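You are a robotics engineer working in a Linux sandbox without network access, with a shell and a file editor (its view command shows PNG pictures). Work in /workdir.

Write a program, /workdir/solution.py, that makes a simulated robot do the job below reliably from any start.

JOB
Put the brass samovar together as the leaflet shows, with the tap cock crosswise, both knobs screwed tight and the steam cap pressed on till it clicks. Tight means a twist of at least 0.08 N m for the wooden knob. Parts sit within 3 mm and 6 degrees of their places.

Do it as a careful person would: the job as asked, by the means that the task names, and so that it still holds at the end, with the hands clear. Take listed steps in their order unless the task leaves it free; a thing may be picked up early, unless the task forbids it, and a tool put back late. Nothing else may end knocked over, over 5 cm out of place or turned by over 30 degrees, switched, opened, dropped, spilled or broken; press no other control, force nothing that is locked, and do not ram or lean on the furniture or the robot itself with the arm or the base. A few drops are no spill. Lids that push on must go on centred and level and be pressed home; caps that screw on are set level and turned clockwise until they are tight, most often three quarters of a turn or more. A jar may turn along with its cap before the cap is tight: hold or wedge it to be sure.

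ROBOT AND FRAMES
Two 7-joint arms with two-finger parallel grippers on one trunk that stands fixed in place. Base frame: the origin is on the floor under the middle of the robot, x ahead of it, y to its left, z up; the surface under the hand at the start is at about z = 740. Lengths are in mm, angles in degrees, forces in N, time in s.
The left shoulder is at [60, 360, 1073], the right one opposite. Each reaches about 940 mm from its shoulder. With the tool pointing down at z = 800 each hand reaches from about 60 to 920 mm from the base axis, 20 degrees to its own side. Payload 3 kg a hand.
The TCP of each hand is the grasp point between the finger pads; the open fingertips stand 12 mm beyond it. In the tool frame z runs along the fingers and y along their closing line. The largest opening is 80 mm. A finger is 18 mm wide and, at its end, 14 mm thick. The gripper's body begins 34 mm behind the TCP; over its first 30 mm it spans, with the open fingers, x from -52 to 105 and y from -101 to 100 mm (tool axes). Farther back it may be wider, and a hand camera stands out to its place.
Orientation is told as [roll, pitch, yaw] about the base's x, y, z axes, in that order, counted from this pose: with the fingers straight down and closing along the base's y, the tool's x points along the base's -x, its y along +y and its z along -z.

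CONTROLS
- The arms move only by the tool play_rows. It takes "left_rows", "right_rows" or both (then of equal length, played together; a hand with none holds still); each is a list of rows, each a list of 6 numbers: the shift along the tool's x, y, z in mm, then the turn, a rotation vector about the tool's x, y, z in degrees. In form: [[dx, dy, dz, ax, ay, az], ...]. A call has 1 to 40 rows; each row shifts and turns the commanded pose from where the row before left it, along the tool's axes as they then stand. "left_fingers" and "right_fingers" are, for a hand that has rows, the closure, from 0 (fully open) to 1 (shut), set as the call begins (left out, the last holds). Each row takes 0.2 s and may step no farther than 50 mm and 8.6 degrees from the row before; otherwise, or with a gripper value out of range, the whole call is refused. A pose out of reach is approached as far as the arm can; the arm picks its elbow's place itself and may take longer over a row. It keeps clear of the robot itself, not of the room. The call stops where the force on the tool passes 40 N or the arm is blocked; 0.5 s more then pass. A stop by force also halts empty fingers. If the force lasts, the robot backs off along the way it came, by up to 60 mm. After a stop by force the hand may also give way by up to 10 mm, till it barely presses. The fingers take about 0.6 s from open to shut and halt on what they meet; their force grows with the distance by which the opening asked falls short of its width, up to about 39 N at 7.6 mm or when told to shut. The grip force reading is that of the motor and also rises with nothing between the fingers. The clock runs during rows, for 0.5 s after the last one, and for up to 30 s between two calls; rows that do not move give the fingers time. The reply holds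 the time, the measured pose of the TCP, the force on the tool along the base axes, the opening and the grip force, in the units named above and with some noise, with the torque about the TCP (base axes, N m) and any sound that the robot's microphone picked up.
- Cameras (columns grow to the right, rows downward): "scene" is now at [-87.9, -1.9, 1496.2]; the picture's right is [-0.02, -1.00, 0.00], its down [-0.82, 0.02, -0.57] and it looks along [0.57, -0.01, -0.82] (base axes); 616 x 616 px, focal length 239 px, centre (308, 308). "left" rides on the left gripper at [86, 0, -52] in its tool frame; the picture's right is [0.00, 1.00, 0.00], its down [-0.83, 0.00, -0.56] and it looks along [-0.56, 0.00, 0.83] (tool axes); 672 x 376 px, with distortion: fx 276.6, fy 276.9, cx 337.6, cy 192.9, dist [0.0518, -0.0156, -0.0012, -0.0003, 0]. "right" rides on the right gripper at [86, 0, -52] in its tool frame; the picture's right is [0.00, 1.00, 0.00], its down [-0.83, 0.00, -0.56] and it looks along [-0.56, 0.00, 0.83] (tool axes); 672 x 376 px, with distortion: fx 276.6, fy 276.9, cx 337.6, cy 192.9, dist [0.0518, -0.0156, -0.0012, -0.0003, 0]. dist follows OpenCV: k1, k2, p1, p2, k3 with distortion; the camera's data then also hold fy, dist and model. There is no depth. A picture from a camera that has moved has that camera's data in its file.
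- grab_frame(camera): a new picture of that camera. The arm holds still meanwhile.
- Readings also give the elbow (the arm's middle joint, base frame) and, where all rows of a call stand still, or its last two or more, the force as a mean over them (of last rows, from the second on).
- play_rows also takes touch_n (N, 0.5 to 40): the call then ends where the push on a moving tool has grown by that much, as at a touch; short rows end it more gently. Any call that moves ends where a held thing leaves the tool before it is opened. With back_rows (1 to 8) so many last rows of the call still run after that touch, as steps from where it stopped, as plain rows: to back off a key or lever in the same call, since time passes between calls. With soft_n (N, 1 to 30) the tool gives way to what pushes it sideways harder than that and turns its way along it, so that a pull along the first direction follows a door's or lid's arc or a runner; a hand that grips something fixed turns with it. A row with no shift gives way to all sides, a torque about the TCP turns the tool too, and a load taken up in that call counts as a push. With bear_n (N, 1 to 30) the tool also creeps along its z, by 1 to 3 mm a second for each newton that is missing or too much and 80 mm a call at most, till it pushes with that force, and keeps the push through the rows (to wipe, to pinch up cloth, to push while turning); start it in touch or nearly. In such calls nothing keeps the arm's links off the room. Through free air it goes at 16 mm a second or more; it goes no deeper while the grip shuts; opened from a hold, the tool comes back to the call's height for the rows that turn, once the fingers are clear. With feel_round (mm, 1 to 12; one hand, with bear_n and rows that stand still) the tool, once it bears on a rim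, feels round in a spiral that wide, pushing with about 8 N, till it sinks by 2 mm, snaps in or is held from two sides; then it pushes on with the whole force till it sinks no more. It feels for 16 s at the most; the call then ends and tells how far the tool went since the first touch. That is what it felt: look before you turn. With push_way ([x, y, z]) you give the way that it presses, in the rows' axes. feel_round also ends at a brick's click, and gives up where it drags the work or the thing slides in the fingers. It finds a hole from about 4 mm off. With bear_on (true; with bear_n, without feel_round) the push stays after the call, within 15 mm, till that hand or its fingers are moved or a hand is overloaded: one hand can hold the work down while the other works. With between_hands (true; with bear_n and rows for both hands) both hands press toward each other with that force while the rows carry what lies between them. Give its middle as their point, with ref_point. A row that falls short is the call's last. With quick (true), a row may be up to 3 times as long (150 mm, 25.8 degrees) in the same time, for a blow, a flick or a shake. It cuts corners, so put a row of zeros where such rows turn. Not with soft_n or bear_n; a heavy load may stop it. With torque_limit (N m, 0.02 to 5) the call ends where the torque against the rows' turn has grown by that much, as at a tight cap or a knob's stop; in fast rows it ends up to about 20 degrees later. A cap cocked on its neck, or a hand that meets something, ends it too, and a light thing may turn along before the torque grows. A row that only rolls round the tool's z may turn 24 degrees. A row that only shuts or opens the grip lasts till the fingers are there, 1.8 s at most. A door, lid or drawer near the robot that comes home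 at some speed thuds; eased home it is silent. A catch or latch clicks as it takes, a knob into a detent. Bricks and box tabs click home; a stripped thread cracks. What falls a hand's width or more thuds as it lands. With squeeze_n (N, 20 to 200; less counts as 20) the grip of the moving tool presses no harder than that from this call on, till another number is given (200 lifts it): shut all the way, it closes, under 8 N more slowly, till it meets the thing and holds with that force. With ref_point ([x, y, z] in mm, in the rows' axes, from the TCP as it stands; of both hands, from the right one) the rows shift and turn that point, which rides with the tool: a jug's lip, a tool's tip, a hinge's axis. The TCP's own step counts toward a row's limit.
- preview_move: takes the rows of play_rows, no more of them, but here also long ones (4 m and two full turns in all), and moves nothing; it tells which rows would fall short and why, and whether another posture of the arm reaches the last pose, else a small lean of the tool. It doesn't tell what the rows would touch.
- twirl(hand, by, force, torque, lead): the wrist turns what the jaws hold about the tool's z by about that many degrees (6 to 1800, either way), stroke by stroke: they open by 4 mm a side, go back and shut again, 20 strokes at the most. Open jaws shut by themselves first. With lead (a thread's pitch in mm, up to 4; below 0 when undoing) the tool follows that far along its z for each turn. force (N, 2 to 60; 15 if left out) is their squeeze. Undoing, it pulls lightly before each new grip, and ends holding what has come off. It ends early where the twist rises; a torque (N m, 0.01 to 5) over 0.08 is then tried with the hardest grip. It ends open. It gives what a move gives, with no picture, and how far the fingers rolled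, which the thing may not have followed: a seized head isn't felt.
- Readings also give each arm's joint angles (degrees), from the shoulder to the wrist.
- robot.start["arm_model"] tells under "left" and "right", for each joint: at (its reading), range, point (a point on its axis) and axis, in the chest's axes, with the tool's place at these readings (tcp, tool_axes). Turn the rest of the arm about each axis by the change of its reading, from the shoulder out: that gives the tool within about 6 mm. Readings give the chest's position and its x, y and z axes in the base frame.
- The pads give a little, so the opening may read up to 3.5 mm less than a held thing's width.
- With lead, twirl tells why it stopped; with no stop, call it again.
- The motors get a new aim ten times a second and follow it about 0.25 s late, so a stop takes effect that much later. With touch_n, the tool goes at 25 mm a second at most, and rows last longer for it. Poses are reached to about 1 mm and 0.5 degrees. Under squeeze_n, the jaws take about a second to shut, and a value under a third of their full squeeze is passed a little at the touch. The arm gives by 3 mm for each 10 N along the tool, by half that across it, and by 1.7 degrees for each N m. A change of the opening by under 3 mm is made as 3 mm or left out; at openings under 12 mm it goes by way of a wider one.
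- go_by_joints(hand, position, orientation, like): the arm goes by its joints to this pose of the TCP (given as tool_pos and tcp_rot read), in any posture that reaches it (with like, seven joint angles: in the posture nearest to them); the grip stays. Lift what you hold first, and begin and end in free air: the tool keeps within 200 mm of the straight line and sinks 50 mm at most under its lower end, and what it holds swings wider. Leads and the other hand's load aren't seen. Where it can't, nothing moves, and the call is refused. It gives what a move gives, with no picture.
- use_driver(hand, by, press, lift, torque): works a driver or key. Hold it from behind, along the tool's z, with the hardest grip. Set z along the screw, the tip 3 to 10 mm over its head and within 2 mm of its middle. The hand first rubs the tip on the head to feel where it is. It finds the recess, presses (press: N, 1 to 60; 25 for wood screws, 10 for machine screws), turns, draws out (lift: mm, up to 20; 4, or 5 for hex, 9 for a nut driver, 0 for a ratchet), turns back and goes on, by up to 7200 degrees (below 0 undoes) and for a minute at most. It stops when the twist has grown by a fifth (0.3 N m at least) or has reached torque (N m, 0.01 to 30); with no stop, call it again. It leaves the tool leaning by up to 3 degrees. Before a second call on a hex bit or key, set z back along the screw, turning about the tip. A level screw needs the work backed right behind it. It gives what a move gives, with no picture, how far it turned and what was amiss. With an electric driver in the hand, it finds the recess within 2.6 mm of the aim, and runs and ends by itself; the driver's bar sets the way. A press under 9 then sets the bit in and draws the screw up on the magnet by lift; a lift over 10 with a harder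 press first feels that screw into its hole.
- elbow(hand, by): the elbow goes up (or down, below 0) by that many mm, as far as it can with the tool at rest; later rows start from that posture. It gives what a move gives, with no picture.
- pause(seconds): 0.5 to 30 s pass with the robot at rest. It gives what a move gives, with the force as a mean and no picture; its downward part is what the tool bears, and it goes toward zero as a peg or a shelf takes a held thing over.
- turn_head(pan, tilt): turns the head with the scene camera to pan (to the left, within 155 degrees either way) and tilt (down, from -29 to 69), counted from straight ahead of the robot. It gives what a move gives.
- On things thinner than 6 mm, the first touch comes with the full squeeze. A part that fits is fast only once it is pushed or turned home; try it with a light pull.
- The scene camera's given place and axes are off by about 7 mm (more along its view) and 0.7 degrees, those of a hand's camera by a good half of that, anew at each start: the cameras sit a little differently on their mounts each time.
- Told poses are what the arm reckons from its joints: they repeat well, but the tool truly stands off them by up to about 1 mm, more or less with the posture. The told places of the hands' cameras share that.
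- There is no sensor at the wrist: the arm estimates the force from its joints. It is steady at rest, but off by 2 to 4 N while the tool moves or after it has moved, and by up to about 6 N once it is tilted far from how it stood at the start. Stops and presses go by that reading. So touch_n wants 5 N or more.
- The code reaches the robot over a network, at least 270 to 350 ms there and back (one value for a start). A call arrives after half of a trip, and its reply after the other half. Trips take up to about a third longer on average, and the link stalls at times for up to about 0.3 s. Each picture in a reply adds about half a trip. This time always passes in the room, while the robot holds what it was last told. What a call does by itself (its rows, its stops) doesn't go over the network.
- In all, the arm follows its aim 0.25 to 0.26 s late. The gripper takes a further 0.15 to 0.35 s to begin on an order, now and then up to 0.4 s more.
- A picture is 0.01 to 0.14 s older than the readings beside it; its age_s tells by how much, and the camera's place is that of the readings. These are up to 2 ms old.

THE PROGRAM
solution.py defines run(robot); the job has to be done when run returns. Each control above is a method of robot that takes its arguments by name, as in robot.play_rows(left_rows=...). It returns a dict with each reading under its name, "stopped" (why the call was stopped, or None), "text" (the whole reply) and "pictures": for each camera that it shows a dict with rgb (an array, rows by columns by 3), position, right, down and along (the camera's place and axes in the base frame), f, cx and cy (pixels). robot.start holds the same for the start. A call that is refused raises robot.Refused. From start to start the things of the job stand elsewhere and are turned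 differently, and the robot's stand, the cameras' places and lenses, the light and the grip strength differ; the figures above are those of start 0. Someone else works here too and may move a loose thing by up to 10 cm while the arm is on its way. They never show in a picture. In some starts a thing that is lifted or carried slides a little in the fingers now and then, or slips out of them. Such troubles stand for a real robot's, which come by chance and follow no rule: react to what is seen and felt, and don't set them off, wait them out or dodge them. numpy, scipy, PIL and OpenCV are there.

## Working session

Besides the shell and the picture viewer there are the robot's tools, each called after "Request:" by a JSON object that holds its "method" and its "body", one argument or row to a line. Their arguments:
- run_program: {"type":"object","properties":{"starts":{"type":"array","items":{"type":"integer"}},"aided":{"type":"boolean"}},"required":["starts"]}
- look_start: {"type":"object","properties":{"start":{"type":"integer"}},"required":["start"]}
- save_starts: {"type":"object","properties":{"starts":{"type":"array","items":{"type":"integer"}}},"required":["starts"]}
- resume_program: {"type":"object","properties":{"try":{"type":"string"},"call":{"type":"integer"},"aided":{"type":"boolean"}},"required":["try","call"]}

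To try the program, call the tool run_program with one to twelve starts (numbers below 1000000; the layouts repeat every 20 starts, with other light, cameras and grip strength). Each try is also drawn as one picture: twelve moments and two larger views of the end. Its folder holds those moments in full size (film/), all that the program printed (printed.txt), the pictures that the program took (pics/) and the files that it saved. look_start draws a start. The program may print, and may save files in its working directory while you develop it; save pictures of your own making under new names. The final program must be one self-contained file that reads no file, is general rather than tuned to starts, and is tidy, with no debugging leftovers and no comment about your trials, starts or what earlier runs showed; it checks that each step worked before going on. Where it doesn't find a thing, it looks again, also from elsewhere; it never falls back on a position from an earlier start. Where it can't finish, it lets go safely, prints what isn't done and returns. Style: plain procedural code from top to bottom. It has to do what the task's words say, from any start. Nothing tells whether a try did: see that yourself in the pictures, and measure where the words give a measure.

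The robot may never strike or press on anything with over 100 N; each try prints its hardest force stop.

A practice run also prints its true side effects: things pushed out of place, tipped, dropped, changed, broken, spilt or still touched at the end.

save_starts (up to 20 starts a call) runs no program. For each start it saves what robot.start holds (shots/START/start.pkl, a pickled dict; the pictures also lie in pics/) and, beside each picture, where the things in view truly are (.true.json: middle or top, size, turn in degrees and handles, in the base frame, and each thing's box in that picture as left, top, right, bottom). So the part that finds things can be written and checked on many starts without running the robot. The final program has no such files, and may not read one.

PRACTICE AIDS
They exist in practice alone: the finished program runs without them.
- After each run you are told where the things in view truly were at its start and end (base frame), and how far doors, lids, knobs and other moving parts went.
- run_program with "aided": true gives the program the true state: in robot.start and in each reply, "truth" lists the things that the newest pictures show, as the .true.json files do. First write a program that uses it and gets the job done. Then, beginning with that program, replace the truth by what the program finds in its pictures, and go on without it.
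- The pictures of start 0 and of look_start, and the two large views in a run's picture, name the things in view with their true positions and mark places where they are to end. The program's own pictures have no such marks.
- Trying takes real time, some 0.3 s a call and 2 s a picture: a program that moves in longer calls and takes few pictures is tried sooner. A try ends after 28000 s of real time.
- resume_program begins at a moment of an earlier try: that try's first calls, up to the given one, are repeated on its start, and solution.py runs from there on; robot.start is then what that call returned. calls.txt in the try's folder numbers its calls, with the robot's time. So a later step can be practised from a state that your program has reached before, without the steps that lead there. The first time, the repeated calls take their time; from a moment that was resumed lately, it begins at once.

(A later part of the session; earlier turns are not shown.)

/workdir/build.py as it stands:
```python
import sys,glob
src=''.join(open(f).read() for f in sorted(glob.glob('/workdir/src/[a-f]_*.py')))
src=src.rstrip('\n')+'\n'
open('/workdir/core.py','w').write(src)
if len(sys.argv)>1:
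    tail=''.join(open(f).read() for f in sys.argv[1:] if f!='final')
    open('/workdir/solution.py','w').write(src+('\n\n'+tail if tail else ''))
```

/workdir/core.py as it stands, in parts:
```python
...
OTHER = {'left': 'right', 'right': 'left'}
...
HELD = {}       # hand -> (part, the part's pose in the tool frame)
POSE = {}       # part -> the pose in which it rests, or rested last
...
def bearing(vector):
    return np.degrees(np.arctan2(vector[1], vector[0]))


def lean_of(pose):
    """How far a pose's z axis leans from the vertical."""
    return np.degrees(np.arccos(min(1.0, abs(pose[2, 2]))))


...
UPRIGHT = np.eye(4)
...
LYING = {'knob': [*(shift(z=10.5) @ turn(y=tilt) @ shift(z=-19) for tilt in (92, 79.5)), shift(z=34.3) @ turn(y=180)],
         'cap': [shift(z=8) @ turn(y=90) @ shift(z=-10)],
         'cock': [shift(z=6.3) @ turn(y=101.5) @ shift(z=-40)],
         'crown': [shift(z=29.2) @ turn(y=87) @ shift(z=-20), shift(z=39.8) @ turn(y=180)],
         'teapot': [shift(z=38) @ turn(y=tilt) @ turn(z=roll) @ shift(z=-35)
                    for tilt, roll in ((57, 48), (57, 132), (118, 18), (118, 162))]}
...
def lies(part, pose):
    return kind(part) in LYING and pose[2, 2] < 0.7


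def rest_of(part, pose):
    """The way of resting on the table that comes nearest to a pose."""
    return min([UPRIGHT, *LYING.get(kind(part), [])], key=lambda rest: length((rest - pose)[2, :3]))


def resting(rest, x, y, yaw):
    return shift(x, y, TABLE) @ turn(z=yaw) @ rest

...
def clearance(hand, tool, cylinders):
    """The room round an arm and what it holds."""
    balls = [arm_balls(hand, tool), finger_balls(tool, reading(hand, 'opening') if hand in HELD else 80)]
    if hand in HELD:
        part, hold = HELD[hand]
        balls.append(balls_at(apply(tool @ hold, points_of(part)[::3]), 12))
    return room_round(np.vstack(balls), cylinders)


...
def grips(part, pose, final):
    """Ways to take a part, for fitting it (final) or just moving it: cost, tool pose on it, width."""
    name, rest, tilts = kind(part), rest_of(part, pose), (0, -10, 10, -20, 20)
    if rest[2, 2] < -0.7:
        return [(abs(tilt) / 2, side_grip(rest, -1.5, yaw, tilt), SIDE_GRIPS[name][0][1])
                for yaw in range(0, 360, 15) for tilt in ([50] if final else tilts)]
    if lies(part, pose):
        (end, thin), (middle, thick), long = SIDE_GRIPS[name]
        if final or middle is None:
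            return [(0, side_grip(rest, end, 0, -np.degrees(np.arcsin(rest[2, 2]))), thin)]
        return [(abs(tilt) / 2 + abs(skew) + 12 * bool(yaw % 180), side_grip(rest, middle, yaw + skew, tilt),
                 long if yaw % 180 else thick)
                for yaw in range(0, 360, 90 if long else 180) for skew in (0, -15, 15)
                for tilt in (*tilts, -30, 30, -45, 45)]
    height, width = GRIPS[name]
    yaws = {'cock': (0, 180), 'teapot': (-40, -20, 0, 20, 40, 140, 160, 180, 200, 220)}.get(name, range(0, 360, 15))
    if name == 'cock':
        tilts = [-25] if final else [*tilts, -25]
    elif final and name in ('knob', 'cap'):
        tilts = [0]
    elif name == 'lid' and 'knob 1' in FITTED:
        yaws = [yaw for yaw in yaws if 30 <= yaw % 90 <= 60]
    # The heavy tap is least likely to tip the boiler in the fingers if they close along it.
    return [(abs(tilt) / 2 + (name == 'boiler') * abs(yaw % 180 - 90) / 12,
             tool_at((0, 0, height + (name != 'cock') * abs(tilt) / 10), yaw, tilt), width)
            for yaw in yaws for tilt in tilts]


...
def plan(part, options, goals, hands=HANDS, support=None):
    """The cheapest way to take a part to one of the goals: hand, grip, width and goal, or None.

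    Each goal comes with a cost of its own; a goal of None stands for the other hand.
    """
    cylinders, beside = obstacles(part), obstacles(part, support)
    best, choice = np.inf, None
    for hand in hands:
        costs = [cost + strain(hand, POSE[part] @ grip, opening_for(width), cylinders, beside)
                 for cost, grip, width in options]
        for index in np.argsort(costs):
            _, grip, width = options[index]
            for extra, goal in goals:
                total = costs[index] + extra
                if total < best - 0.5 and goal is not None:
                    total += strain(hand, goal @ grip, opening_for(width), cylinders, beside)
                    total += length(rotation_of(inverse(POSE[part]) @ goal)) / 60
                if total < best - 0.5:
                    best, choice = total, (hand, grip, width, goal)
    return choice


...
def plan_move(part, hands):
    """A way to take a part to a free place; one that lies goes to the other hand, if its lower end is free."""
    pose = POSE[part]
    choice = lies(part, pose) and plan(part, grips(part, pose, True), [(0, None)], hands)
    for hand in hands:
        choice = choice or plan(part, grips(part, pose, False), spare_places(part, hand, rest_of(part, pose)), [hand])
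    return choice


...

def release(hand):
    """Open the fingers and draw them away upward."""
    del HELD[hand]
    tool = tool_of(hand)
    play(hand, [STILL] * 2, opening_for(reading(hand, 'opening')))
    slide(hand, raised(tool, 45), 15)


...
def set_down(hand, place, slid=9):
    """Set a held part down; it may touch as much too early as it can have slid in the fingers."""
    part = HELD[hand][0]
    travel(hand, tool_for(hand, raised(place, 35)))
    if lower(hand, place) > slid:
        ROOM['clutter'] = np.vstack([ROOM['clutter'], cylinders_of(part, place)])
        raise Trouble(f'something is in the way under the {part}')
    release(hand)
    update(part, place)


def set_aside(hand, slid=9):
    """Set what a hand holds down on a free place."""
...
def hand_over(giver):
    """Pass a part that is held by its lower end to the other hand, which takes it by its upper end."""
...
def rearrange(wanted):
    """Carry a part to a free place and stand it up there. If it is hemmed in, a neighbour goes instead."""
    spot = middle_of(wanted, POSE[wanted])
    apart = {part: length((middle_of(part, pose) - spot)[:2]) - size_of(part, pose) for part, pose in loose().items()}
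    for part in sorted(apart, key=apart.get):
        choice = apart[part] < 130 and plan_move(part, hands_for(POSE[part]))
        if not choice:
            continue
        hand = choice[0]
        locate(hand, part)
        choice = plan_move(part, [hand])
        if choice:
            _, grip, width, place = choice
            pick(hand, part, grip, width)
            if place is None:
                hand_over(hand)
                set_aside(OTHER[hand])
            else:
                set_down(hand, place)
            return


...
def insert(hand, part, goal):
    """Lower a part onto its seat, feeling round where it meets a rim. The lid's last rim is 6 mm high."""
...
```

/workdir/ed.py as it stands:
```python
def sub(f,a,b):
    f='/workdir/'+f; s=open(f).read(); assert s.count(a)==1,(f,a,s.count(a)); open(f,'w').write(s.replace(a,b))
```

```bash
cd /workdir && cp -r src src_c8 && python3 - <<'EOF'
from ed import sub
sub('src/d_plan.py', """    if lies(part, pose):
        (end, thin)""", """    if lies(part, pose) and rest[2, 2] < 0.4:
        (end, thin)""")
sub('src/d_plan.py', """    if name == 'cock':
        tilts = [-25] if final""", """    if lies(part, pose):
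        yaws = [bearing(rest[2]), bearing(-rest[2])]
    elif name == 'cock':
        tilts = [-25] if final""")
sub('src/d_plan.py', """    Each goal comes with a cost of its own; a goal of None stands for the other hand.
""", """    Each goal comes with a cost of its own; a goal of None is left open till the part is stood up.
""")
sub('src/d_plan.py', '''    """A way to take a part to a free place; one that lies goes to the other hand, if its lower end is free."""
''', '''    """A way to take a part to a free place; one that lies is taken by its end, if that is free."""
''')
sub('src/f_task.py', """            if place is None:
                hand_over(hand)
                set_aside(OTHER[hand])
            else:
                set_down(hand, place)
""", """            if place is not None:
                set_down(hand, place)
            elif upright_in(hand):
                set_aside(hand)
            else:
                hand_over(hand)
                set_aside(OTHER[hand])
""")
sub('src/f_task.py', """    part, hold = HELD[hand]
    rest = UPRIGHT if hold[2, 2] < -0.8 else rest_of(part, POSE[part])
""", """    part = HELD[hand][0]
    rest = UPRIGHT if upright_in(hand) else rest_of(part, POSE[part])
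""")
sub('src/f_task.py', """def release(hand):
""", '''def upright_in(hand):
    """Does a hand hold its part by the upper end?"""
    return HELD[hand][1][2, 2] < -0.8


def release(hand):
''')
EOF
python3 - <<'EOF'
import re
s=open('/workdir/tests2.py').read()
print(s.count('% 2'))
EOF
python3 build.py tail.py tests2.py && python3 - <<'EOF'
import sys; sys.path.insert(0,'/workdir')
from core import *
for k,rest in enumerate(LYING['teapot']):
    g=grips('teapot', resting(rest,500,0,0), True)
    print(k, rest[2,2].round(2), len(g), [(round(lean_of(resting(rest,500,0,0)@x[1])), round((resting(rest,500,0,0)@x[1])[2,1],2)) for x in g])
for n in ('knob','cap','cock','crown'): print(n,[r[2,2].round(2) for r in LYING[n]])
EOF
```

```text
1
0 0.54 10 [(57, np.float64(-0.0)), (67, np.float64(-0.0)), (47, np.float64(-0.0)), (77, np.float64(-0.0)), (37, np.float64(-0.0)), (57, np.float64(-0.0)), (47, np.float64(-0.0)), (67, np.float64(-0.0)), (37, np.float64(-0.0)), (77, np.float64(-0.0))]
1 0.54 10 [(57, np.float64(-0.0)), (67, np.float64(-0.0)), (47, np.float64(-0.0)), (77, np.float64(-0.0)), (37, np.float64(-0.0)), (57, np.float64(-0.0)), (47, np.float64(-0.0)), (67, np.float64(-0.0)), (37, np.float64(-0.0)), (77, np.float64(-0.0))]
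2 -0.47 1 [(28, np.float64(0.0))]
3 -0.47 1 [(28, np.float64(0.0))]
knob [np.float64(-0.03), np.float64(0.18), np.float64(-1.0)]
cap [np.float64(0.0)]
cock [np.float64(-0.2)]
crown [np.float64(0.05), np.float64(-1.0)]
```

Request:
{"method": "run_program", "body": {
  "starts": [131,124,126,128,133,135],
  "aided": true
}}

```text
start 131: the program ran to its end; ended at 274 s after 89 calls; force stops 0; side effects: none; picture: runs/026_start131/film.png
truly, at the start (base frame, mm): samovar foot middle [636.0, 84.0, 771.0], turned 63.0 degrees; fire grate middle [472.0, -9.0, 753.0], turned -1.0 degrees; samovar boiler middle [628.0, 390.0, 824.0], turned -91.0 degrees; tap cock middle [517.0, 101.0, 769.0], turned -97.0 degrees; samovar lid middle [716.0, -129.0, 754.0], turned -27.0 degrees; samovar crown middle [466.0, -114.0, 760.0], turned 118.0 degrees; small teapot middle [562.0, -430.0, 776.0], turned 101.0 degrees; small teapot lid middle [566.0, -241.0, 755.0], turned 14.0 degrees; wooden knob middle [590.0, -43.0, 751.0], turned -95.0 degrees; wooden knob middle [598.0, -313.0, 751.0], turned 178.0 degrees; steam cap middle [461.0, -244.0, 748.0], turned 152.0 degrees
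truly, at the end (base frame, mm): samovar foot middle [636.0, 84.0, 771.0], turned 63.0 degrees; fire grate middle [472.0, -9.0, 753.0], turned -1.0 degrees; samovar boiler middle [628.0, 390.0, 824.0], turned -91.0 degrees; tap cock middle [517.0, 101.0, 769.0], turned -97.0 degrees; samovar lid middle [716.0, -129.0, 754.0], turned -27.0 degrees; samovar crown middle [466.0, -114.0, 760.0], turned 118.0 degrees; small teapot middle [524.0, -462.0, 776.0], turned 152.0 degrees; small teapot lid middle [566.0, -241.0, 755.0], turned 14.0 degrees; wooden knob middle [590.0, -43.0, 751.0], turned -95.0 degrees; wooden knob middle [598.0, -313.0, 751.0], turned 178.0 degrees; steam cap middle [461.0, -244.0, 748.0], turned 152.0 degrees
1 True s1
pot [59] 57 crown [0] 0; pot [0] 0 crown [0] 0; the samovar is put together
END 0 274.2 real 361

start 124: the program ran to its end; ended at 264 s after 90 calls; force stops 0; side effects: none; picture: runs/026_start124/film.png
truly, at the start (base frame, mm): samovar foot middle [555.0, 36.0, 771.0], turned 170.0 degrees; fire grate middle [495.0, 243.0, 753.0], turned 90.0 degrees; samovar boiler middle [701.0, 287.0, 824.0], turned -86.0 degrees; tap cock middle [515.0, 153.0, 769.0], turned 86.0 degrees; samovar lid middle [680.0, -321.0, 754.0], turned -86.0 degrees; samovar crown middle [634.0, -168.0, 760.0], turned -55.0 degrees; small teapot middle [496.0, -454.0, 776.0], turned -152.0 degrees; small teapot lid middle [717.0, -495.0, 755.0], turned 155.0 degrees; wooden knob middle [698.0, -11.0, 751.0], turned -160.0 degrees; wooden knob middle [681.0, -55.0, 751.0], turned 0.0 degrees; steam cap middle [458.0, 142.0, 748.0], turned 179.0 degrees; leaflet middle [940.0, -293.0, 873.0], turned -103.0 degrees
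truly, at the end (base frame, mm): samovar foot middle [555.0, 36.0, 771.0], turned 170.0 degrees; fire grate middle [495.0, 243.0, 753.0], turned 90.0 degrees; samovar boiler middle [701.0, 287.0, 824.0], turned -86.0 degrees; tap cock middle [515.0, 153.0, 769.0], turned 86.0 degrees; samovar lid middle [680.0, -321.0, 754.0], turned -86.0 degrees; samovar crown middle [634.0, -168.0, 760.0], turned -55.0 degrees; small teapot middle [524.0, -461.0, 776.0], turned 152.0 degrees; small teapot lid middle [717.0, -495.0, 755.0], turned 155.0 degrees; wooden knob middle [698.0, -11.0, 751.0], turned -160.0 degrees; wooden knob middle [681.0, -55.0, 751.0], turned 0.0 degrees; steam cap middle [458.0, 142.0, 748.0], turned 179.0 degrees
1 True s1
pot [59] 57 crown [0] 0; pot [0] 0 crown [0] 0; the samovar is put together
END 0 263.9 real 346

start 126: the program ran to its end; ended at 267 s after 91 calls; force stops 0; side effects: none; picture: runs/026_start126/film.png
truly, at the start (base frame, mm): samovar foot middle [630.0, 214.0, 771.0], turned -43.0 degrees; fire grate middle [479.0, 271.0, 753.0], turned -80.0 degrees; samovar boiler middle [692.0, 525.0, 824.0], turned -154.0 degrees; tap cock middle [386.0, 436.0, 769.0], turned 70.0 degrees; samovar lid middle [542.0, 11.0, 754.0], turned 93.0 degrees; samovar crown middle [655.0, -350.0, 760.0], turned -174.0 degrees; small teapot middle [441.0, -318.0, 776.0], turned 148.0 degrees; small teapot lid middle [624.0, -145.0, 755.0], turned 129.0 degrees; wooden knob middle [379.0, 94.0, 751.0], turned -38.0 degrees; wooden knob middle [395.0, -16.0, 751.0], turned 57.0 degrees; steam cap middle [491.0, 408.0, 748.0], turned -15.0 degrees
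truly, at the end (base frame, mm): samovar foot middle [630.0, 214.0, 771.0], turned -43.0 degrees; fire grate middle [479.0, 271.0, 753.0], turned -80.0 degrees; samovar boiler middle [692.0, 525.0, 824.0], turned -154.0 degrees; tap cock middle [386.0, 436.0, 769.0], turned 70.0 degrees; samovar lid middle [542.0, 11.0, 754.0], turned 93.0 degrees; samovar crown middle [655.0, -350.0, 760.0], turned -174.0 degrees; small teapot middle [463.0, -261.0, 776.0], turned -180.0 degrees; small teapot lid middle [624.0, -145.0, 755.0], turned 129.0 degrees; wooden knob middle [379.0, 94.0, 751.0], turned -38.0 degrees; wooden knob middle [395.0, -16.0, 751.0], turned 57.0 degrees; steam cap middle [491.0, 408.0, 748.0], turned -15.0 degrees
1 True s1
pot [57] 57 crown [0] 0; pot [0] 0 crown [0] 0; the samovar is put together
END 0 267.1 real 354

start 128: the program ran to its end; ended at 272 s after 90 calls; force stops 0; side effects: none; picture: runs/026_start128/film.png
truly, at the start (base frame, mm): samovar foot middle [677.0, 80.0, 771.0], turned 60.0 degrees; fire grate middle [460.0, 424.0, 753.0], turned -98.0 degrees; samovar boiler middle [823.0, 346.0, 824.0], turned -94.0 degrees; tap cock middle [511.0, 291.0, 769.0], turned -24.0 degrees; samovar lid middle [669.0, -130.0, 754.0], turned -179.0 degrees; samovar crown middle [521.0, 40.0, 760.0], turned 110.0 degrees; small teapot middle [577.0, -331.0, 776.0], turned -138.0 degrees; small teapot lid middle [743.0, -356.0, 755.0], turned 116.0 degrees; wooden knob middle [821.0, -110.0, 751.0], turned -50.0 degrees; wooden knob middle [510.0, -39.0, 751.0], turned -125.0 degrees; steam cap middle [574.0, 367.0, 748.0], turned 5.0 degrees
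truly, at the end (base frame, mm): samovar foot middle [677.0, 80.0, 771.0], turned 60.0 degrees; fire grate middle [460.0, 424.0, 753.0], turned -98.0 degrees; samovar boiler middle [823.0, 346.0, 824.0], turned -94.0 degrees; tap cock middle [511.0, 291.0, 769.0], turned -24.0 degrees; samovar lid middle [669.0, -130.0, 754.0], turned -179.0 degrees; samovar crown middle [521.0, 40.0, 760.0], turned 110.0 degrees; small teapot middle [569.0, -451.0, 776.0], turned 154.0 degrees; small teapot lid middle [743.0, -356.0, 755.0], turned 116.0 degrees; wooden knob middle [821.0, -110.0, 751.0], turned -50.0 degrees; wooden knob middle [510.0, -39.0, 751.0], turned -125.0 degrees; steam cap middle [574.0, 367.0, 748.0], turned 5.0 degrees
1 True s1
pot [57] 57 crown [0] 0; pot [0] 0 crown [0] 0; the samovar is put together
END 0 271.8 real 370

start 133: the program ran to its end; ended at 258 s after 90 calls; force stops 0; side effects: none; picture: runs/026_start133/film.png
truly, at the start (base frame, mm): samovar foot middle [740.0, 236.0, 771.0], turned 172.0 degrees; fire grate middle [361.0, 363.0, 753.0], turned -170.0 degrees; samovar boiler middle [628.0, 561.0, 824.0], turned 126.0 degrees; tap cock middle [382.0, 213.0, 769.0], turned 45.0 degrees; samovar lid middle [588.0, -2.0, 754.0], turned 117.0 degrees; samovar crown middle [461.0, 167.0, 760.0], turned -167.0 degrees; small teapot middle [470.0, -183.0, 776.0], turned -161.0 degrees; small teapot lid middle [670.0, -250.0, 755.0], turned 168.0 degrees; wooden knob middle [395.0, -11.0, 751.0], turned -103.0 degrees; wooden knob middle [598.0, -257.0, 751.0], turned 57.0 degrees; steam cap middle [554.0, 178.0, 748.0], turned 46.0 degrees; leaflet middle [857.0, -200.0, 873.0], turned -80.0 degrees
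truly, at the end (base frame, mm): samovar foot middle [740.0, 236.0, 771.0], turned 172.0 degrees; fire grate middle [361.0, 363.0, 753.0], turned -170.0 degrees; samovar boiler middle [628.0, 561.0, 824.0], turned 126.0 degrees; tap cock middle [382.0, 213.0, 769.0], turned 45.0 degrees; samovar lid middle [588.0, -2.0, 754.0], turned 117.0 degrees; samovar crown middle [461.0, 167.0, 760.0], turned -167.0 degrees; small teapot middle [460.0, -183.0, 776.0], turned 120.0 degrees; small teapot lid middle [670.0, -250.0, 755.0], turned 168.0 degrees; wooden knob middle [395.0, -11.0, 751.0], turned -103.0 degrees; wooden knob middle [598.0, -257.0, 751.0], turned 57.0 degrees; steam cap middle [554.0, 178.0, 748.0], turned 46.0 degrees
0 True s1
pot [57] 57 crown [0] 0; pot [0] 0 crown [0] 0; the samovar is put together
END 0 257.6 real 329

start 135: the program ran to its end; ended at 262 s after 90 calls; force stops 0; side effects: none; picture: runs/026_start135/film.png
truly, at the start (base frame, mm): samovar foot middle [552.0, -43.0, 771.0], turned 127.0 degrees; fire grate middle [453.0, 206.0, 753.0], turned 179.0 degrees; samovar boiler middle [630.0, 195.0, 824.0], turned -94.0 degrees; tap cock middle [490.0, 415.0, 769.0], turned -119.0 degrees; samovar lid middle [667.0, -296.0, 754.0], turned -174.0 degrees; samovar crown middle [454.0, -253.0, 760.0], turned -41.0 degrees; small teapot middle [491.0, -407.0, 776.0], turned -20.0 degrees; small teapot lid middle [700.0, -79.0, 755.0], turned 60.0 degrees; wooden knob middle [422.0, -150.0, 751.0], turned -160.0 degrees; wooden knob middle [385.0, -43.0, 751.0], turned -109.0 degrees; steam cap middle [397.0, 123.0, 748.0], turned 138.0 degrees; leaflet middle [896.0, -246.0, 873.0], turned -88.0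 degrees
truly, at the end (base frame, mm): samovar foot middle [552.0, -43.0, 771.0], turned 127.0 degrees; fire grate middle [453.0, 206.0, 753.0], turned 179.0 degrees; samovar boiler middle [630.0, 195.0, 824.0], turned -94.0 degrees; tap cock middle [490.0, 415.0, 769.0], turned -119.0 degrees; samovar lid middle [667.0, -296.0, 754.0], turned -174.0 degrees; samovar crown middle [454.0, -253.0, 760.0], turned -41.0 degrees; small teapot middle [489.0, -470.0, 776.0], turned 154.0 degrees; small teapot lid middle [700.0, -79.0, 755.0], turned 60.0 degrees; wooden knob middle [422.0, -150.0, 751.0], turned -160.0 degrees; wooden knob middle [385.0, -43.0, 751.0], turned -109.0 degrees; steam cap middle [397.0, 123.0, 748.0], turned 138.0 degrees
1 True s1
pot [57] 57 crown [0] 0; pot [0] 0 crown [0] 0; the samovar is put together
END 0 261.9 real 350
```

```bash
cd /workdir && python3 build.py tail.py
```

```text
(no output)
```

Request:
{"method": "run_program", "body": {
  "starts": [160,161,162,163,164,165,166,167,168,169,170,171],
  "aided": true
}}

```text
start 160: the program ran to its end; ended at 1764 s after 551 calls; force stops 0; side effects: none; picture: runs/027_start160/film.png
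truly, at the start (base frame, mm): samovar foot middle [729.0, 130.0, 771.0], turned -100.0 degrees; fire grate middle [490.0, 236.0, 753.0], turned 172.0 degrees; samovar boiler middle [723.0, 478.0, 824.0], turned -147.0 degrees; tap cock middle [450.0, 130.0, 769.0], turned -25.0 degrees; samovar lid middle [683.0, -153.0, 754.0], turned -3.0 degrees; samovar crown middle [539.0, 109.0, 760.0], turned 60.0 degrees; small teapot middle [555.0, -382.0, 776.0], turned 58.0 degrees; small teapot lid middle [685.0, -399.0, 755.0], turned -121.0 degrees; wooden knob middle [619.0, 240.0, 751.0], turned 30.0 degrees; wooden knob middle [748.0, 16.0, 751.0], turned 44.0 degrees; steam cap middle [407.0, 392.0, 748.0], turned 132.0 degrees; leaflet middle [961.0, -198.0, 873.0], turned -86.0 degrees
truly, at the end (base frame, mm): samovar foot middle [580.0, 0.0, 771.0], turned -130.0 degrees; samovar boiler middle [540.0, -1.0, 878.0], turned -90.0 degrees; tap cock middle [458.0, -1.0, 855.0], turned -90.0 degrees; samovar lid middle [581.0, -1.0, 927.0], turned -92.0 degrees; samovar crown middle [580.0, -2.0, 962.0], turned 76.0 degrees; small teapot middle [580.0, 2.0, 1008.0], turned -90.0 degrees; small teapot lid middle [580.0, -1.0, 1052.0], turned -150.0 degrees; wooden knob middle [583.0, 57.0, 942.0], turned -24.0 degrees; wooden knob middle [579.0, -59.0, 942.0], turned -24.0 degrees; steam cap middle [637.0, -3.0, 936.0], turned -85.0 degrees
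the left hand was stopped (stopped in row 4 (left hand): the held thing left the tool; the commanded pose is now the measured one)
the samovar is put together
END 0 1763.4 real 1945

start 161: the program ran to its end; ended at 1505 s after 458 calls; force stops 0; side effects: none; picture: runs/027_start161/film.png
truly, at the start (base frame, mm): samovar foot middle [683.0, 186.0, 771.0], turned -78.0 degrees; fire grate middle [409.0, 247.0, 753.0], turned -98.0 degrees; samovar boiler middle [595.0, 399.0, 824.0], turned 0.0 degrees; tap cock middle [560.0, 208.0, 769.0], turned -22.0 degrees; samovar lid middle [639.0, -92.0, 754.0], turned -28.0 degrees; samovar crown middle [405.0, -229.0, 760.0], turned 45.0 degrees; small teapot middle [543.0, -286.0, 776.0], turned -76.0 degrees; small teapot lid middle [474.0, -94.0, 755.0], turned 53.0 degrees; wooden knob middle [552.0, 119.0, 751.0], turned 126.0 degrees; wooden knob middle [474.0, 110.0, 751.0], turned 162.0 degrees; steam cap middle [442.0, 422.0, 748.0], turned -25.0 degrees; leaflet middle [889.0, -39.0, 873.0], turned -93.0 degrees
truly, at the end (base frame, mm): samovar foot middle [642.0, 1.0, 771.0], turned -79.0 degrees; samovar boiler middle [603.0, 1.0, 878.0], turned -89.0 degrees; tap cock middle [520.0, 0.0, 855.0], turned 92.0 degrees; samovar lid middle [643.0, 1.0, 927.0], turned -92.0 degrees; samovar crown middle [642.0, 1.0, 962.0], turned 30.0 degrees; small teapot middle [643.0, 4.0, 1008.0], turned -89.0 degrees; small teapot lid middle [642.0, 1.0, 1052.0], turned 23.0 degrees; wooden knob middle [645.0, 59.0, 942.0], turned 51.0 degrees; wooden knob middle [641.0, -57.0, 942.0], turned 6.0 degrees; steam cap middle [699.0, -1.0, 936.0], turned -2.0 degrees
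the samovar is put together
END 0 1504.9 real 1683

start 162: the program ran to its end; ended at 1525 s after 480 calls; force stops 0; side effects: none; picture: runs/027_start162/film.png
truly, at the start (base frame, mm): samovar foot middle [812.0, 178.0, 771.0], turned 163.0 degrees; fire grate middle [606.0, 233.0, 753.0], turned -91.0 degrees; samovar boiler middle [841.0, 454.0, 824.0], turned 160.0 degrees; tap cock middle [654.0, 534.0, 769.0], turned 170.0 degrees; samovar lid middle [757.0, -45.0, 754.0], turned 98.0 degrees; samovar crown middle [862.0, -238.0, 760.0], turned 1.0 degrees; small teapot middle [657.0, -255.0, 776.0], turned -172.0 degrees; small teapot lid middle [560.0, 0.0, 755.0], turned 152.0 degrees; wooden knob middle [566.0, 417.0, 751.0], turned 59.0 degrees; wooden knob middle [531.0, -158.0, 751.0], turned 102.0 degrees; steam cap middle [641.0, -35.0, 748.0], turned 86.0 degrees
truly, at the end (base frame, mm): samovar foot middle [579.0, -1.0, 771.0], turned 163.0 degrees; samovar boiler middle [539.0, -1.0, 878.0], turned -90.0 degrees; tap cock middle [457.0, -1.0, 855.0], turned -91.0 degrees; samovar lid middle [580.0, -1.0, 927.0], turned -89.0 degrees; samovar crown middle [579.0, -1.0, 962.0], turned 41.0 degrees; small teapot middle [579.0, 3.0, 1008.0], turned -91.0 degrees; small teapot lid middle [578.0, 0.0, 1052.0], turned 151.0 degrees; wooden knob middle [579.0, 57.0, 942.0], turned -39.0 degrees; wooden knob middle [581.0, -59.0, 942.0], turned -87.0 degrees
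the samovar is put together
END 0 1525.2 real 1678

start 163: the program ran to its end; ended at 2266 s after 736 calls; force stops 1, the hardest at 40 N; side effects: none; picture: runs/027_start163/film.png
truly, at the start (base frame, mm): samovar foot middle [595.0, 9.0, 771.0], turned 89.0 degrees; fire grate middle [429.0, 269.0, 753.0], turned 4.0 degrees; samovar boiler middle [651.0, 261.0, 824.0], turned 164.0 degrees; tap cock middle [488.0, -38.0, 769.0], turned -90.0 degrees; samovar lid middle [634.0, -207.0, 754.0], turned -66.0 degrees; samovar crown middle [388.0, -36.0, 760.0], turned 161.0 degrees; small teapot middle [585.0, -429.0, 776.0], turned -12.0 degrees; small teapot lid middle [421.0, -464.0, 755.0], turned 11.0 degrees; wooden knob middle [389.0, -221.0, 751.0], turned 48.0 degrees; wooden knob middle [726.0, -9.0, 751.0], turned -108.0 degrees; steam cap middle [442.0, -192.0, 748.0], turned -129.0 degrees
truly, at the end (base frame, mm): samovar foot middle [620.0, -39.0, 771.0], turned 2.0 degrees; samovar boiler middle [581.0, -41.0, 878.0], turned -88.0 degrees; tap cock middle [499.0, -43.0, 855.0], turned 89.0 degrees; samovar lid middle [621.0, -40.0, 927.0], turned -89.0 degrees; samovar crown middle [621.0, -40.0, 962.0], turned 110.0 degrees; small teapot middle [621.0, -36.0, 1008.0], turned -89.0 degrees; small teapot lid middle [621.0, -40.0, 1052.0], turned -18.0 degrees; wooden knob middle [622.0, -98.0, 942.0], turned -108.0 degrees; wooden knob middle [620.0, 18.0, 942.0], turned -60.0 degrees
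the right hand was stopped on its way (stopped in row 9 (right hand): the held thing left the tool; the commanded pose is now the measured one)
the left hand was stopped (stopped in row 5 (left hand): the force on the tool changed by as much as was asked; the commanded pose now lies on the row's line, as far along as the tool got)
something is in the way under the foot
the left hand was stopped on its way (stopped in row 8 (left hand): the held thing left the tool; the commanded pose is now the measured one)
the left hand was stopped on its way (stopped in row 16 (left hand): the held thing left the tool; the commanded pose is now the measured one)
the samovar is put together
END 0 2266.0 real 2428

start 164: the program ran to its end; ended at 1547 s after 482 calls; force stops 0; side effects: none; picture: runs/027_start164/film.png
truly, at the start (base frame, mm): samovar foot middle [555.0, 36.0, 771.0], turned 170.0 degrees; fire grate middle [495.0, 243.0, 753.0], turned 90.0 degrees; samovar boiler middle [701.0, 287.0, 824.0], turned -86.0 degrees; tap cock middle [515.0, 153.0, 769.0], turned 86.0 degrees; samovar lid middle [680.0, -321.0, 754.0], turned -86.0 degrees; samovar crown middle [634.0, -168.0, 760.0], turned -55.0 degrees; small teapot middle [496.0, -454.0, 776.0], turned -152.0 degrees; small teapot lid middle [717.0, -495.0, 755.0], turned 155.0 degrees; wooden knob middle [698.0, -11.0, 751.0], turned -160.0 degrees; wooden knob middle [681.0, -55.0, 751.0], turned 0.0 degrees; steam cap middle [458.0, 142.0, 748.0], turned 179.0 degrees
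truly, at the end (base frame, mm): samovar foot middle [641.0, 1.0, 771.0], turned 169.0 degrees; samovar boiler middle [602.0, 1.0, 878.0], turned -91.0 degrees; tap cock middle [520.0, 3.0, 855.0], turned 88.0 degrees; samovar lid middle [641.0, 1.0, 927.0], turned -92.0 degrees; samovar crown middle [642.0, 0.0, 962.0], turned -57.0 degrees; small teapot middle [642.0, 4.0, 1008.0], turned -92.0 degrees; small teapot lid middle [642.0, 0.0, 1052.0], turned 122.0 degrees; wooden knob middle [639.0, -57.0, 942.0], turned -26.0 degrees; wooden knob middle [643.0, 59.0, 942.0], turned -93.0 degrees
the samovar is put together
END 0 1546.9 real 1755

start 165: the program ran to its end; ended at 563 s after 197 calls; force stops 0; side effects: none; picture: runs/027_start165/film.png
truly, at the start (base frame, mm): samovar foot middle [591.0, -18.0, 771.0], turned -70.0 degrees; fire grate middle [414.0, 101.0, 753.0], turned -60.0 degrees; samovar boiler middle [677.0, 256.0, 824.0], turned -170.0 degrees; tap cock middle [375.0, 176.0, 769.0], turned -138.0 degrees; samovar lid middle [534.0, -245.0, 754.0], turned -90.0 degrees; samovar crown middle [423.0, -443.0, 760.0], turned 152.0 degrees; small teapot middle [366.0, -246.0, 776.0], turned -87.0 degrees; small teapot lid middle [586.0, -473.0, 755.0], turned -121.0 degrees; wooden knob middle [458.0, -9.0, 751.0], turned -149.0 degrees; wooden knob middle [323.0, 67.0, 751.0], turned 23.0 degrees; leaflet middle [819.0, -259.0, 873.0], turned -86.0 degrees
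truly, at the end (base frame, mm): samovar foot middle [620.0, 40.0, 771.0], turned -55.0 degrees; fire grate middle [621.0, 40.0, 799.0], turned -4.0 degrees; samovar boiler middle [677.0, 256.0, 824.0], turned -170.0 degrees; tap cock middle [375.0, 176.0, 769.0], turned -138.0 degrees; samovar lid middle [534.0, -245.0, 754.0], turned -90.0 degrees; samovar crown middle [423.0, -443.0, 760.0], turned 152.0 degrees; small teapot middle [366.0, -246.0, 776.0], turned -87.0 degrees; small teapot lid middle [586.0, -473.0, 755.0], turned -121.0 degrees; wooden knob middle [481.0, 460.0, 757.0], turned -21.0 degrees; wooden knob middle [323.0, 67.0, 751.0], turned 23.0 degrees; steam cap middle [328.0, -1.0, 748.0], turned 125.0 degrees
the knob 2 is no longer where it was seen
the left hand was stopped on its way (stopped in row 15 (left hand): the held thing left the tool; the commanded pose is now the measured one)
the foot is not to be found
Traceback (most recent call last):
  File "solution.py", line 1769, in run
    try: _run(robot)
         ~~~~^^^^^^^
  File "solution.py", line 1698, in run
    take_stock()
    ~~~~~~~~~~^^
  File "solution.py", line 1731, in g
    try: r = f(*a, **k)
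             ~^^^^^^^^^
  File "solution.py", line 1222, in take_stock
    find_parts(views)
    ~~~~~~~~~~^^^^^^^
  File "solution.py", line 1188, in find_parts
    update(part, pose)
    ~~~~~~^^^^^^^^^^^^
  File "solution.py", line 758, in update
    update(other, pose @ inverse(POSE[part]) @ POSE[other])
                                 ~~~~^^^^^^
KeyError: 'foot'

END 13 563.2 real 673

start 166: the program ran to its end; ended at 1631 s after 500 calls; force stops 0; side effects: none; picture: runs/027_start166/film.png
truly, at the start (base frame, mm): samovar foot middle [630.0, 214.0, 771.0], turned -43.0 degrees; fire grate middle [479.0, 272.0, 753.0], turned -80.0 degrees; samovar boiler middle [692.0, 526.0, 824.0], turned -154.0 degrees; tap cock middle [386.0, 436.0, 769.0], turned 70.0 degrees; samovar lid middle [542.0, 11.0, 754.0], turned 93.0 degrees; samovar crown middle [655.0, -350.0, 760.0], turned -174.0 degrees; small teapot middle [441.0, -318.0, 776.0], turned 148.0 degrees; small teapot lid middle [624.0, -145.0, 755.0], turned 129.0 degrees; wooden knob middle [379.0, 94.0, 751.0], turned -38.0 degrees; wooden knob middle [395.0, -15.0, 751.0], turned 57.0 degrees; steam cap middle [491.0, 408.0, 748.0], turned -15.0 degrees; leaflet middle [857.0, -153.0, 873.0], turned -82.0 degrees
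truly, at the end (base frame, mm): samovar foot middle [641.0, -3.0, 771.0], turned -45.0 degrees; samovar boiler middle [602.0, -3.0, 878.0], turned -90.0 degrees; tap cock middle [520.0, -3.0, 855.0], turned -89.0 degrees; samovar lid middle [642.0, -3.0, 927.0], turned -87.0 degrees; samovar crown middle [642.0, -3.0, 962.0], turned -174.0 degrees; small teapot middle [642.0, 1.0, 1008.0], turned -90.0 degrees; small teapot lid middle [643.0, -2.0, 1052.0], turned 98.0 degrees; wooden knob middle [645.0, -61.0, 942.0], turned 33.0 degrees; wooden knob middle [639.0, 54.0, 942.0], turned 41.0 degrees; steam cap middle [698.0, -1.0, 936.0], turned 76.0 degrees
the samovar is put together
END 0 1630.6 real 1772

start 167: the program ran to its end; ended at 1776 s after 584 calls; force stops 0; side effects: none; picture: runs/027_start167/film.png
truly, at the start (base frame, mm): samovar foot middle [621.0, 104.0, 771.0], turned -80.0 degrees; fire grate middle [330.0, 418.0, 753.0], turned -108.0 degrees; samovar boiler middle [510.0, 331.0, 824.0], turned -92.0 degrees; tap cock middle [501.0, 564.0, 769.0], turned -171.0 degrees; samovar lid middle [656.0, -276.0, 754.0], turned 1.0 degrees; samovar crown middle [411.0, -62.0, 760.0], turned -10.0 degrees; small teapot middle [444.0, -395.0, 776.0], turned -120.0 degrees; small teapot lid middle [418.0, -197.0, 755.0], turned 66.0 degrees; wooden knob middle [533.0, -14.0, 751.0], turned 108.0 degrees; wooden knob middle [585.0, -42.0, 751.0], turned 45.0 degrees; steam cap middle [410.0, 84.0, 748.0], turned -176.0 degrees; leaflet middle [860.0, -170.0, 873.0], turned -92.0 degrees
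truly, at the end (base frame, mm): samovar foot middle [641.0, -1.0, 771.0], turned -79.0 degrees; samovar boiler middle [601.0, -1.0, 878.0], turned -91.0 degrees; tap cock middle [519.0, 2.0, 855.0], turned -89.0 degrees; samovar lid middle [641.0, -2.0, 927.0], turned -88.0 degrees; samovar crown middle [641.0, -1.0, 962.0], turned -42.0 degrees; small teapot middle [641.0, 2.0, 1008.0], turned -91.0 degrees; small teapot lid middle [641.0, -1.0, 1052.0], turned 65.0 degrees; wooden knob middle [640.0, 56.0, 942.0], turned -131.0 degrees; wooden knob middle [643.0, -60.0, 942.0], turned -26.0 degrees
the left hand was stopped on its way (stopped in row 5 (left hand): the held thing left the tool; the commanded pose is now the measured one)
the right hand was stopped (stopped in row 4 (right hand): the held thing left the tool; the commanded pose is now the measured one)
the left hand was stopped on its way (stopped in row 9 (left hand): the held thing left the tool; the commanded pose is now the measured one)
the samovar is put together
END 0 1776.2 real 1875

start 168: the program ran to its end; ended at 1947 s after 629 calls; force stops 0; side effects: none; picture: runs/027_start168/film.png
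truly, at the start (base frame, mm): samovar foot middle [677.0, 80.0, 771.0], turned 60.0 degrees; fire grate middle [460.0, 424.0, 753.0], turned -98.0 degrees; samovar boiler middle [823.0, 346.0, 824.0], turned -94.0 degrees; tap cock middle [511.0, 291.0, 769.0], turned -24.0 degrees; samovar lid middle [669.0, -130.0, 754.0], turned -179.0 degrees; samovar crown middle [521.0, 40.0, 760.0], turned 110.0 degrees; small teapot middle [577.0, -331.0, 776.0], turned -138.0 degrees; small teapot lid middle [743.0, -356.0, 755.0], turned 116.0 degrees; wooden knob middle [821.0, -110.0, 751.0], turned -50.0 degrees; wooden knob middle [510.0, -39.0, 751.0], turned -125.0 degrees; steam cap middle [574.0, 367.0, 748.0], turned 5.0 degrees; leaflet middle [992.0, -139.0, 873.0], turned -95.0 degrees
truly, at the end (base frame, mm): samovar foot middle [580.0, 0.0, 771.0], turned 30.0 degrees; samovar boiler middle [540.0, -5.0, 878.0], turned -85.0 degrees; tap cock middle [458.0, -12.0, 855.0], turned -72.0 degrees; samovar lid middle [581.0, -1.0, 927.0], turned -87.0 degrees; samovar crown middle [640.0, 340.0, 760.0], turned 146.0 degrees; small teapot middle [577.0, -331.0, 776.0], turned -138.0 degrees; small teapot lid middle [743.0, -356.0, 755.0], turned 116.0 degrees; wooden knob middle [577.0, 57.0, 942.0], turned -72.0 degrees; wooden knob middle [584.0, -59.0, 942.0], turned 92.0 degrees; steam cap middle [593.0, 136.0, 748.0], turned 46.0 degrees
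the left hand was stopped on its way (stopped in row 5 (left hand): the held thing left the tool; the commanded pose is now the measured one)
the right hand was stopped on its way (stopped in row 12 (right hand): the held thing left the tool; the commanded pose is now the measured one)
the right hand was stopped on its way (stopped in row 12 (right hand): the held thing left the tool; the commanded pose is now the measured one)
the left hand was stopped (stopped in row 4 (left hand): the held thing left the tool; the commanded pose is now the measured one)
there is no way to take the cap
there is no way to take the cap
there is no way to take the cap
there is no way to take the cap
there is no way to take the cap
not done: cock, lid, cap, crown, teapot, teapot lid
END 7 1946.9 real 2201

start 169: the program ran to its end; ended at 1535 s after 472 calls; force stops 0; side effects: none; picture: runs/027_start169/film.png
truly, at the start (base frame, mm): samovar foot middle [751.0, 71.0, 771.0], turned -114.0 degrees; fire grate middle [596.0, 247.0, 753.0], turned -178.0 degrees; samovar boiler middle [848.0, 375.0, 824.0], turned 158.0 degrees; tap cock middle [473.0, 174.0, 769.0], turned 50.0 degrees; samovar lid middle [754.0, -136.0, 754.0], turned 19.0 degrees; samovar crown middle [601.0, -141.0, 760.0], turned 45.0 degrees; small teapot middle [775.0, -355.0, 776.0], turned -175.0 degrees; small teapot lid middle [608.0, -463.0, 755.0], turned -99.0 degrees; wooden knob middle [477.0, 108.0, 751.0], turned 13.0 degrees; wooden knob middle [529.0, 6.0, 751.0], turned -146.0 degrees; steam cap middle [585.0, -63.0, 748.0], turned 6.0 degrees
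truly, at the end (base frame, mm): samovar foot middle [620.0, -21.0, 771.0], turned -144.0 degrees; samovar boiler middle [581.0, -21.0, 878.0], turned -91.0 degrees; tap cock middle [499.0, -20.0, 855.0], turned -91.0 degrees; samovar lid middle [620.0, -22.0, 927.0], turned -91.0 degrees; samovar crown middle [620.0, -22.0, 962.0], turned 44.0 degrees; small teapot middle [620.0, -18.0, 1008.0], turned -91.0 degrees; small teapot lid middle [620.0, -22.0, 1052.0], turned -130.0 degrees; wooden knob middle [619.0, -80.0, 942.0], turned 3.0 degrees; wooden knob middle [621.0, 36.0, 942.0], turned 6.0 degrees; steam cap middle [676.0, -22.0, 936.0], turned -74.0 degrees
the samovar is put together
END 0 1534.4 real 1695

start 170: the program ran to its end; ended at 1822 s after 640 calls; force stops 0; side effects: none; picture: runs/027_start170/film.png
truly, at the start (base frame, mm): samovar foot middle [793.0, 136.0, 771.0], turned -126.0 degrees; fire grate middle [443.0, 160.0, 753.0], turned -91.0 degrees; samovar boiler middle [744.0, 438.0, 824.0], turned 96.0 degrees; tap cock middle [555.0, 115.0, 769.0], turned 70.0 degrees; samovar lid middle [577.0, -61.0, 754.0], turned -30.0 degrees; samovar crown middle [561.0, -353.0, 760.0], turned -120.0 degrees; small teapot middle [428.0, -307.0, 776.0], turned 64.0 degrees; small teapot lid middle [789.0, -319.0, 755.0], turned -17.0 degrees; wooden knob middle [551.0, -235.0, 751.0], turned -50.0 degrees; wooden knob middle [661.0, 189.0, 751.0], turned -131.0 degrees; steam cap middle [548.0, 312.0, 748.0], turned -28.0 degrees
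truly, at the end (base frame, mm): samovar foot middle [621.0, 20.0, 771.0], turned -156.0 degrees; samovar boiler middle [581.0, 18.0, 878.0], turned -90.0 degrees; tap cock middle [498.0, 18.0, 855.0], turned -89.0 degrees; samovar lid middle [621.0, 19.0, 927.0], turned -87.0 degrees; samovar crown middle [561.0, -353.0, 760.0], turned -120.0 degrees; small teapot middle [428.0, -307.0, 776.0], turned 64.0 degrees; small teapot lid middle [789.0, -319.0, 755.0], turned -17.0 degrees; wooden knob middle [688.0, 459.0, 757.0], turned -77.0 degrees; wooden knob middle [622.0, 297.0, 751.0], turned -23.0 degrees; steam cap middle [548.0, 312.0, 748.0], turned -28.0 degrees
the right hand was stopped on its way (stopped in row 3 (right hand): the held thing left the tool; the commanded pose is now the measured one)
the left hand was stopped (stopped in row 4 (left hand): the held thing left the tool; the commanded pose is now the measured one)
the right hand was stopped on its way (stopped in row 3 (right hand): the held thing left the tool; the commanded pose is now the measured one)
the knob 1 is no longer where it was seen
the knob 1 is not to be found
the knob 1 is not to be found
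the knob 1 is not to be found
the knob 1 is not to be found
the knob 1 is not to be found
not done: cock, lid, knob 1, knob 2, cap, crown, teapot, teapot lid
END 9 1822.2 real 1902

start 171: the program ran to its end; ended at 1640 s after 505 calls; force stops 0; side effects: none; picture: runs/027_start171/film.png
truly, at the start (base frame, mm): samovar foot middle [636.0, 84.0, 771.0], turned 63.0 degrees; fire grate middle [472.0, -9.0, 753.0], turned -1.0 degrees; samovar boiler middle [628.0, 390.0, 824.0], turned -91.0 degrees; tap cock middle [517.0, 101.0, 769.0], turned -97.0 degrees; samovar lid middle [716.0, -129.0, 754.0], turned -27.0 degrees; samovar crown middle [466.0, -114.0, 760.0], turned 118.0 degrees; small teapot middle [562.0, -430.0, 776.0], turned 101.0 degrees; small teapot lid middle [566.0, -241.0, 755.0], turned 14.0 degrees; wooden knob middle [590.0, -43.0, 751.0], turned -95.0 degrees; wooden knob middle [598.0, -313.0, 751.0], turned 178.0 degrees; steam cap middle [461.0, -244.0, 748.0], turned 152.0 degrees; leaflet middle [957.0, -201.0, 873.0], turned -88.0 degrees
truly, at the end (base frame, mm): samovar foot middle [599.0, 20.0, 771.0], turned 33.0 degrees; samovar boiler middle [560.0, 20.0, 878.0], turned -90.0 degrees; tap cock middle [478.0, 20.0, 855.0], turned 91.0 degrees; samovar lid middle [600.0, 20.0, 927.0], turned -90.0 degrees; samovar crown middle [600.0, 20.0, 962.0], turned 118.0 degrees; small teapot middle [600.0, 24.0, 1008.0], turned -89.0 degrees; small teapot lid middle [600.0, 21.0, 1052.0], turned -16.0 degrees; wooden knob middle [599.0, 78.0, 942.0], turned -65.0 degrees; wooden knob middle [600.0, -38.0, 942.0], turned -82.0 degrees
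the samovar is put together
END 0 1639.7 real 1832
```

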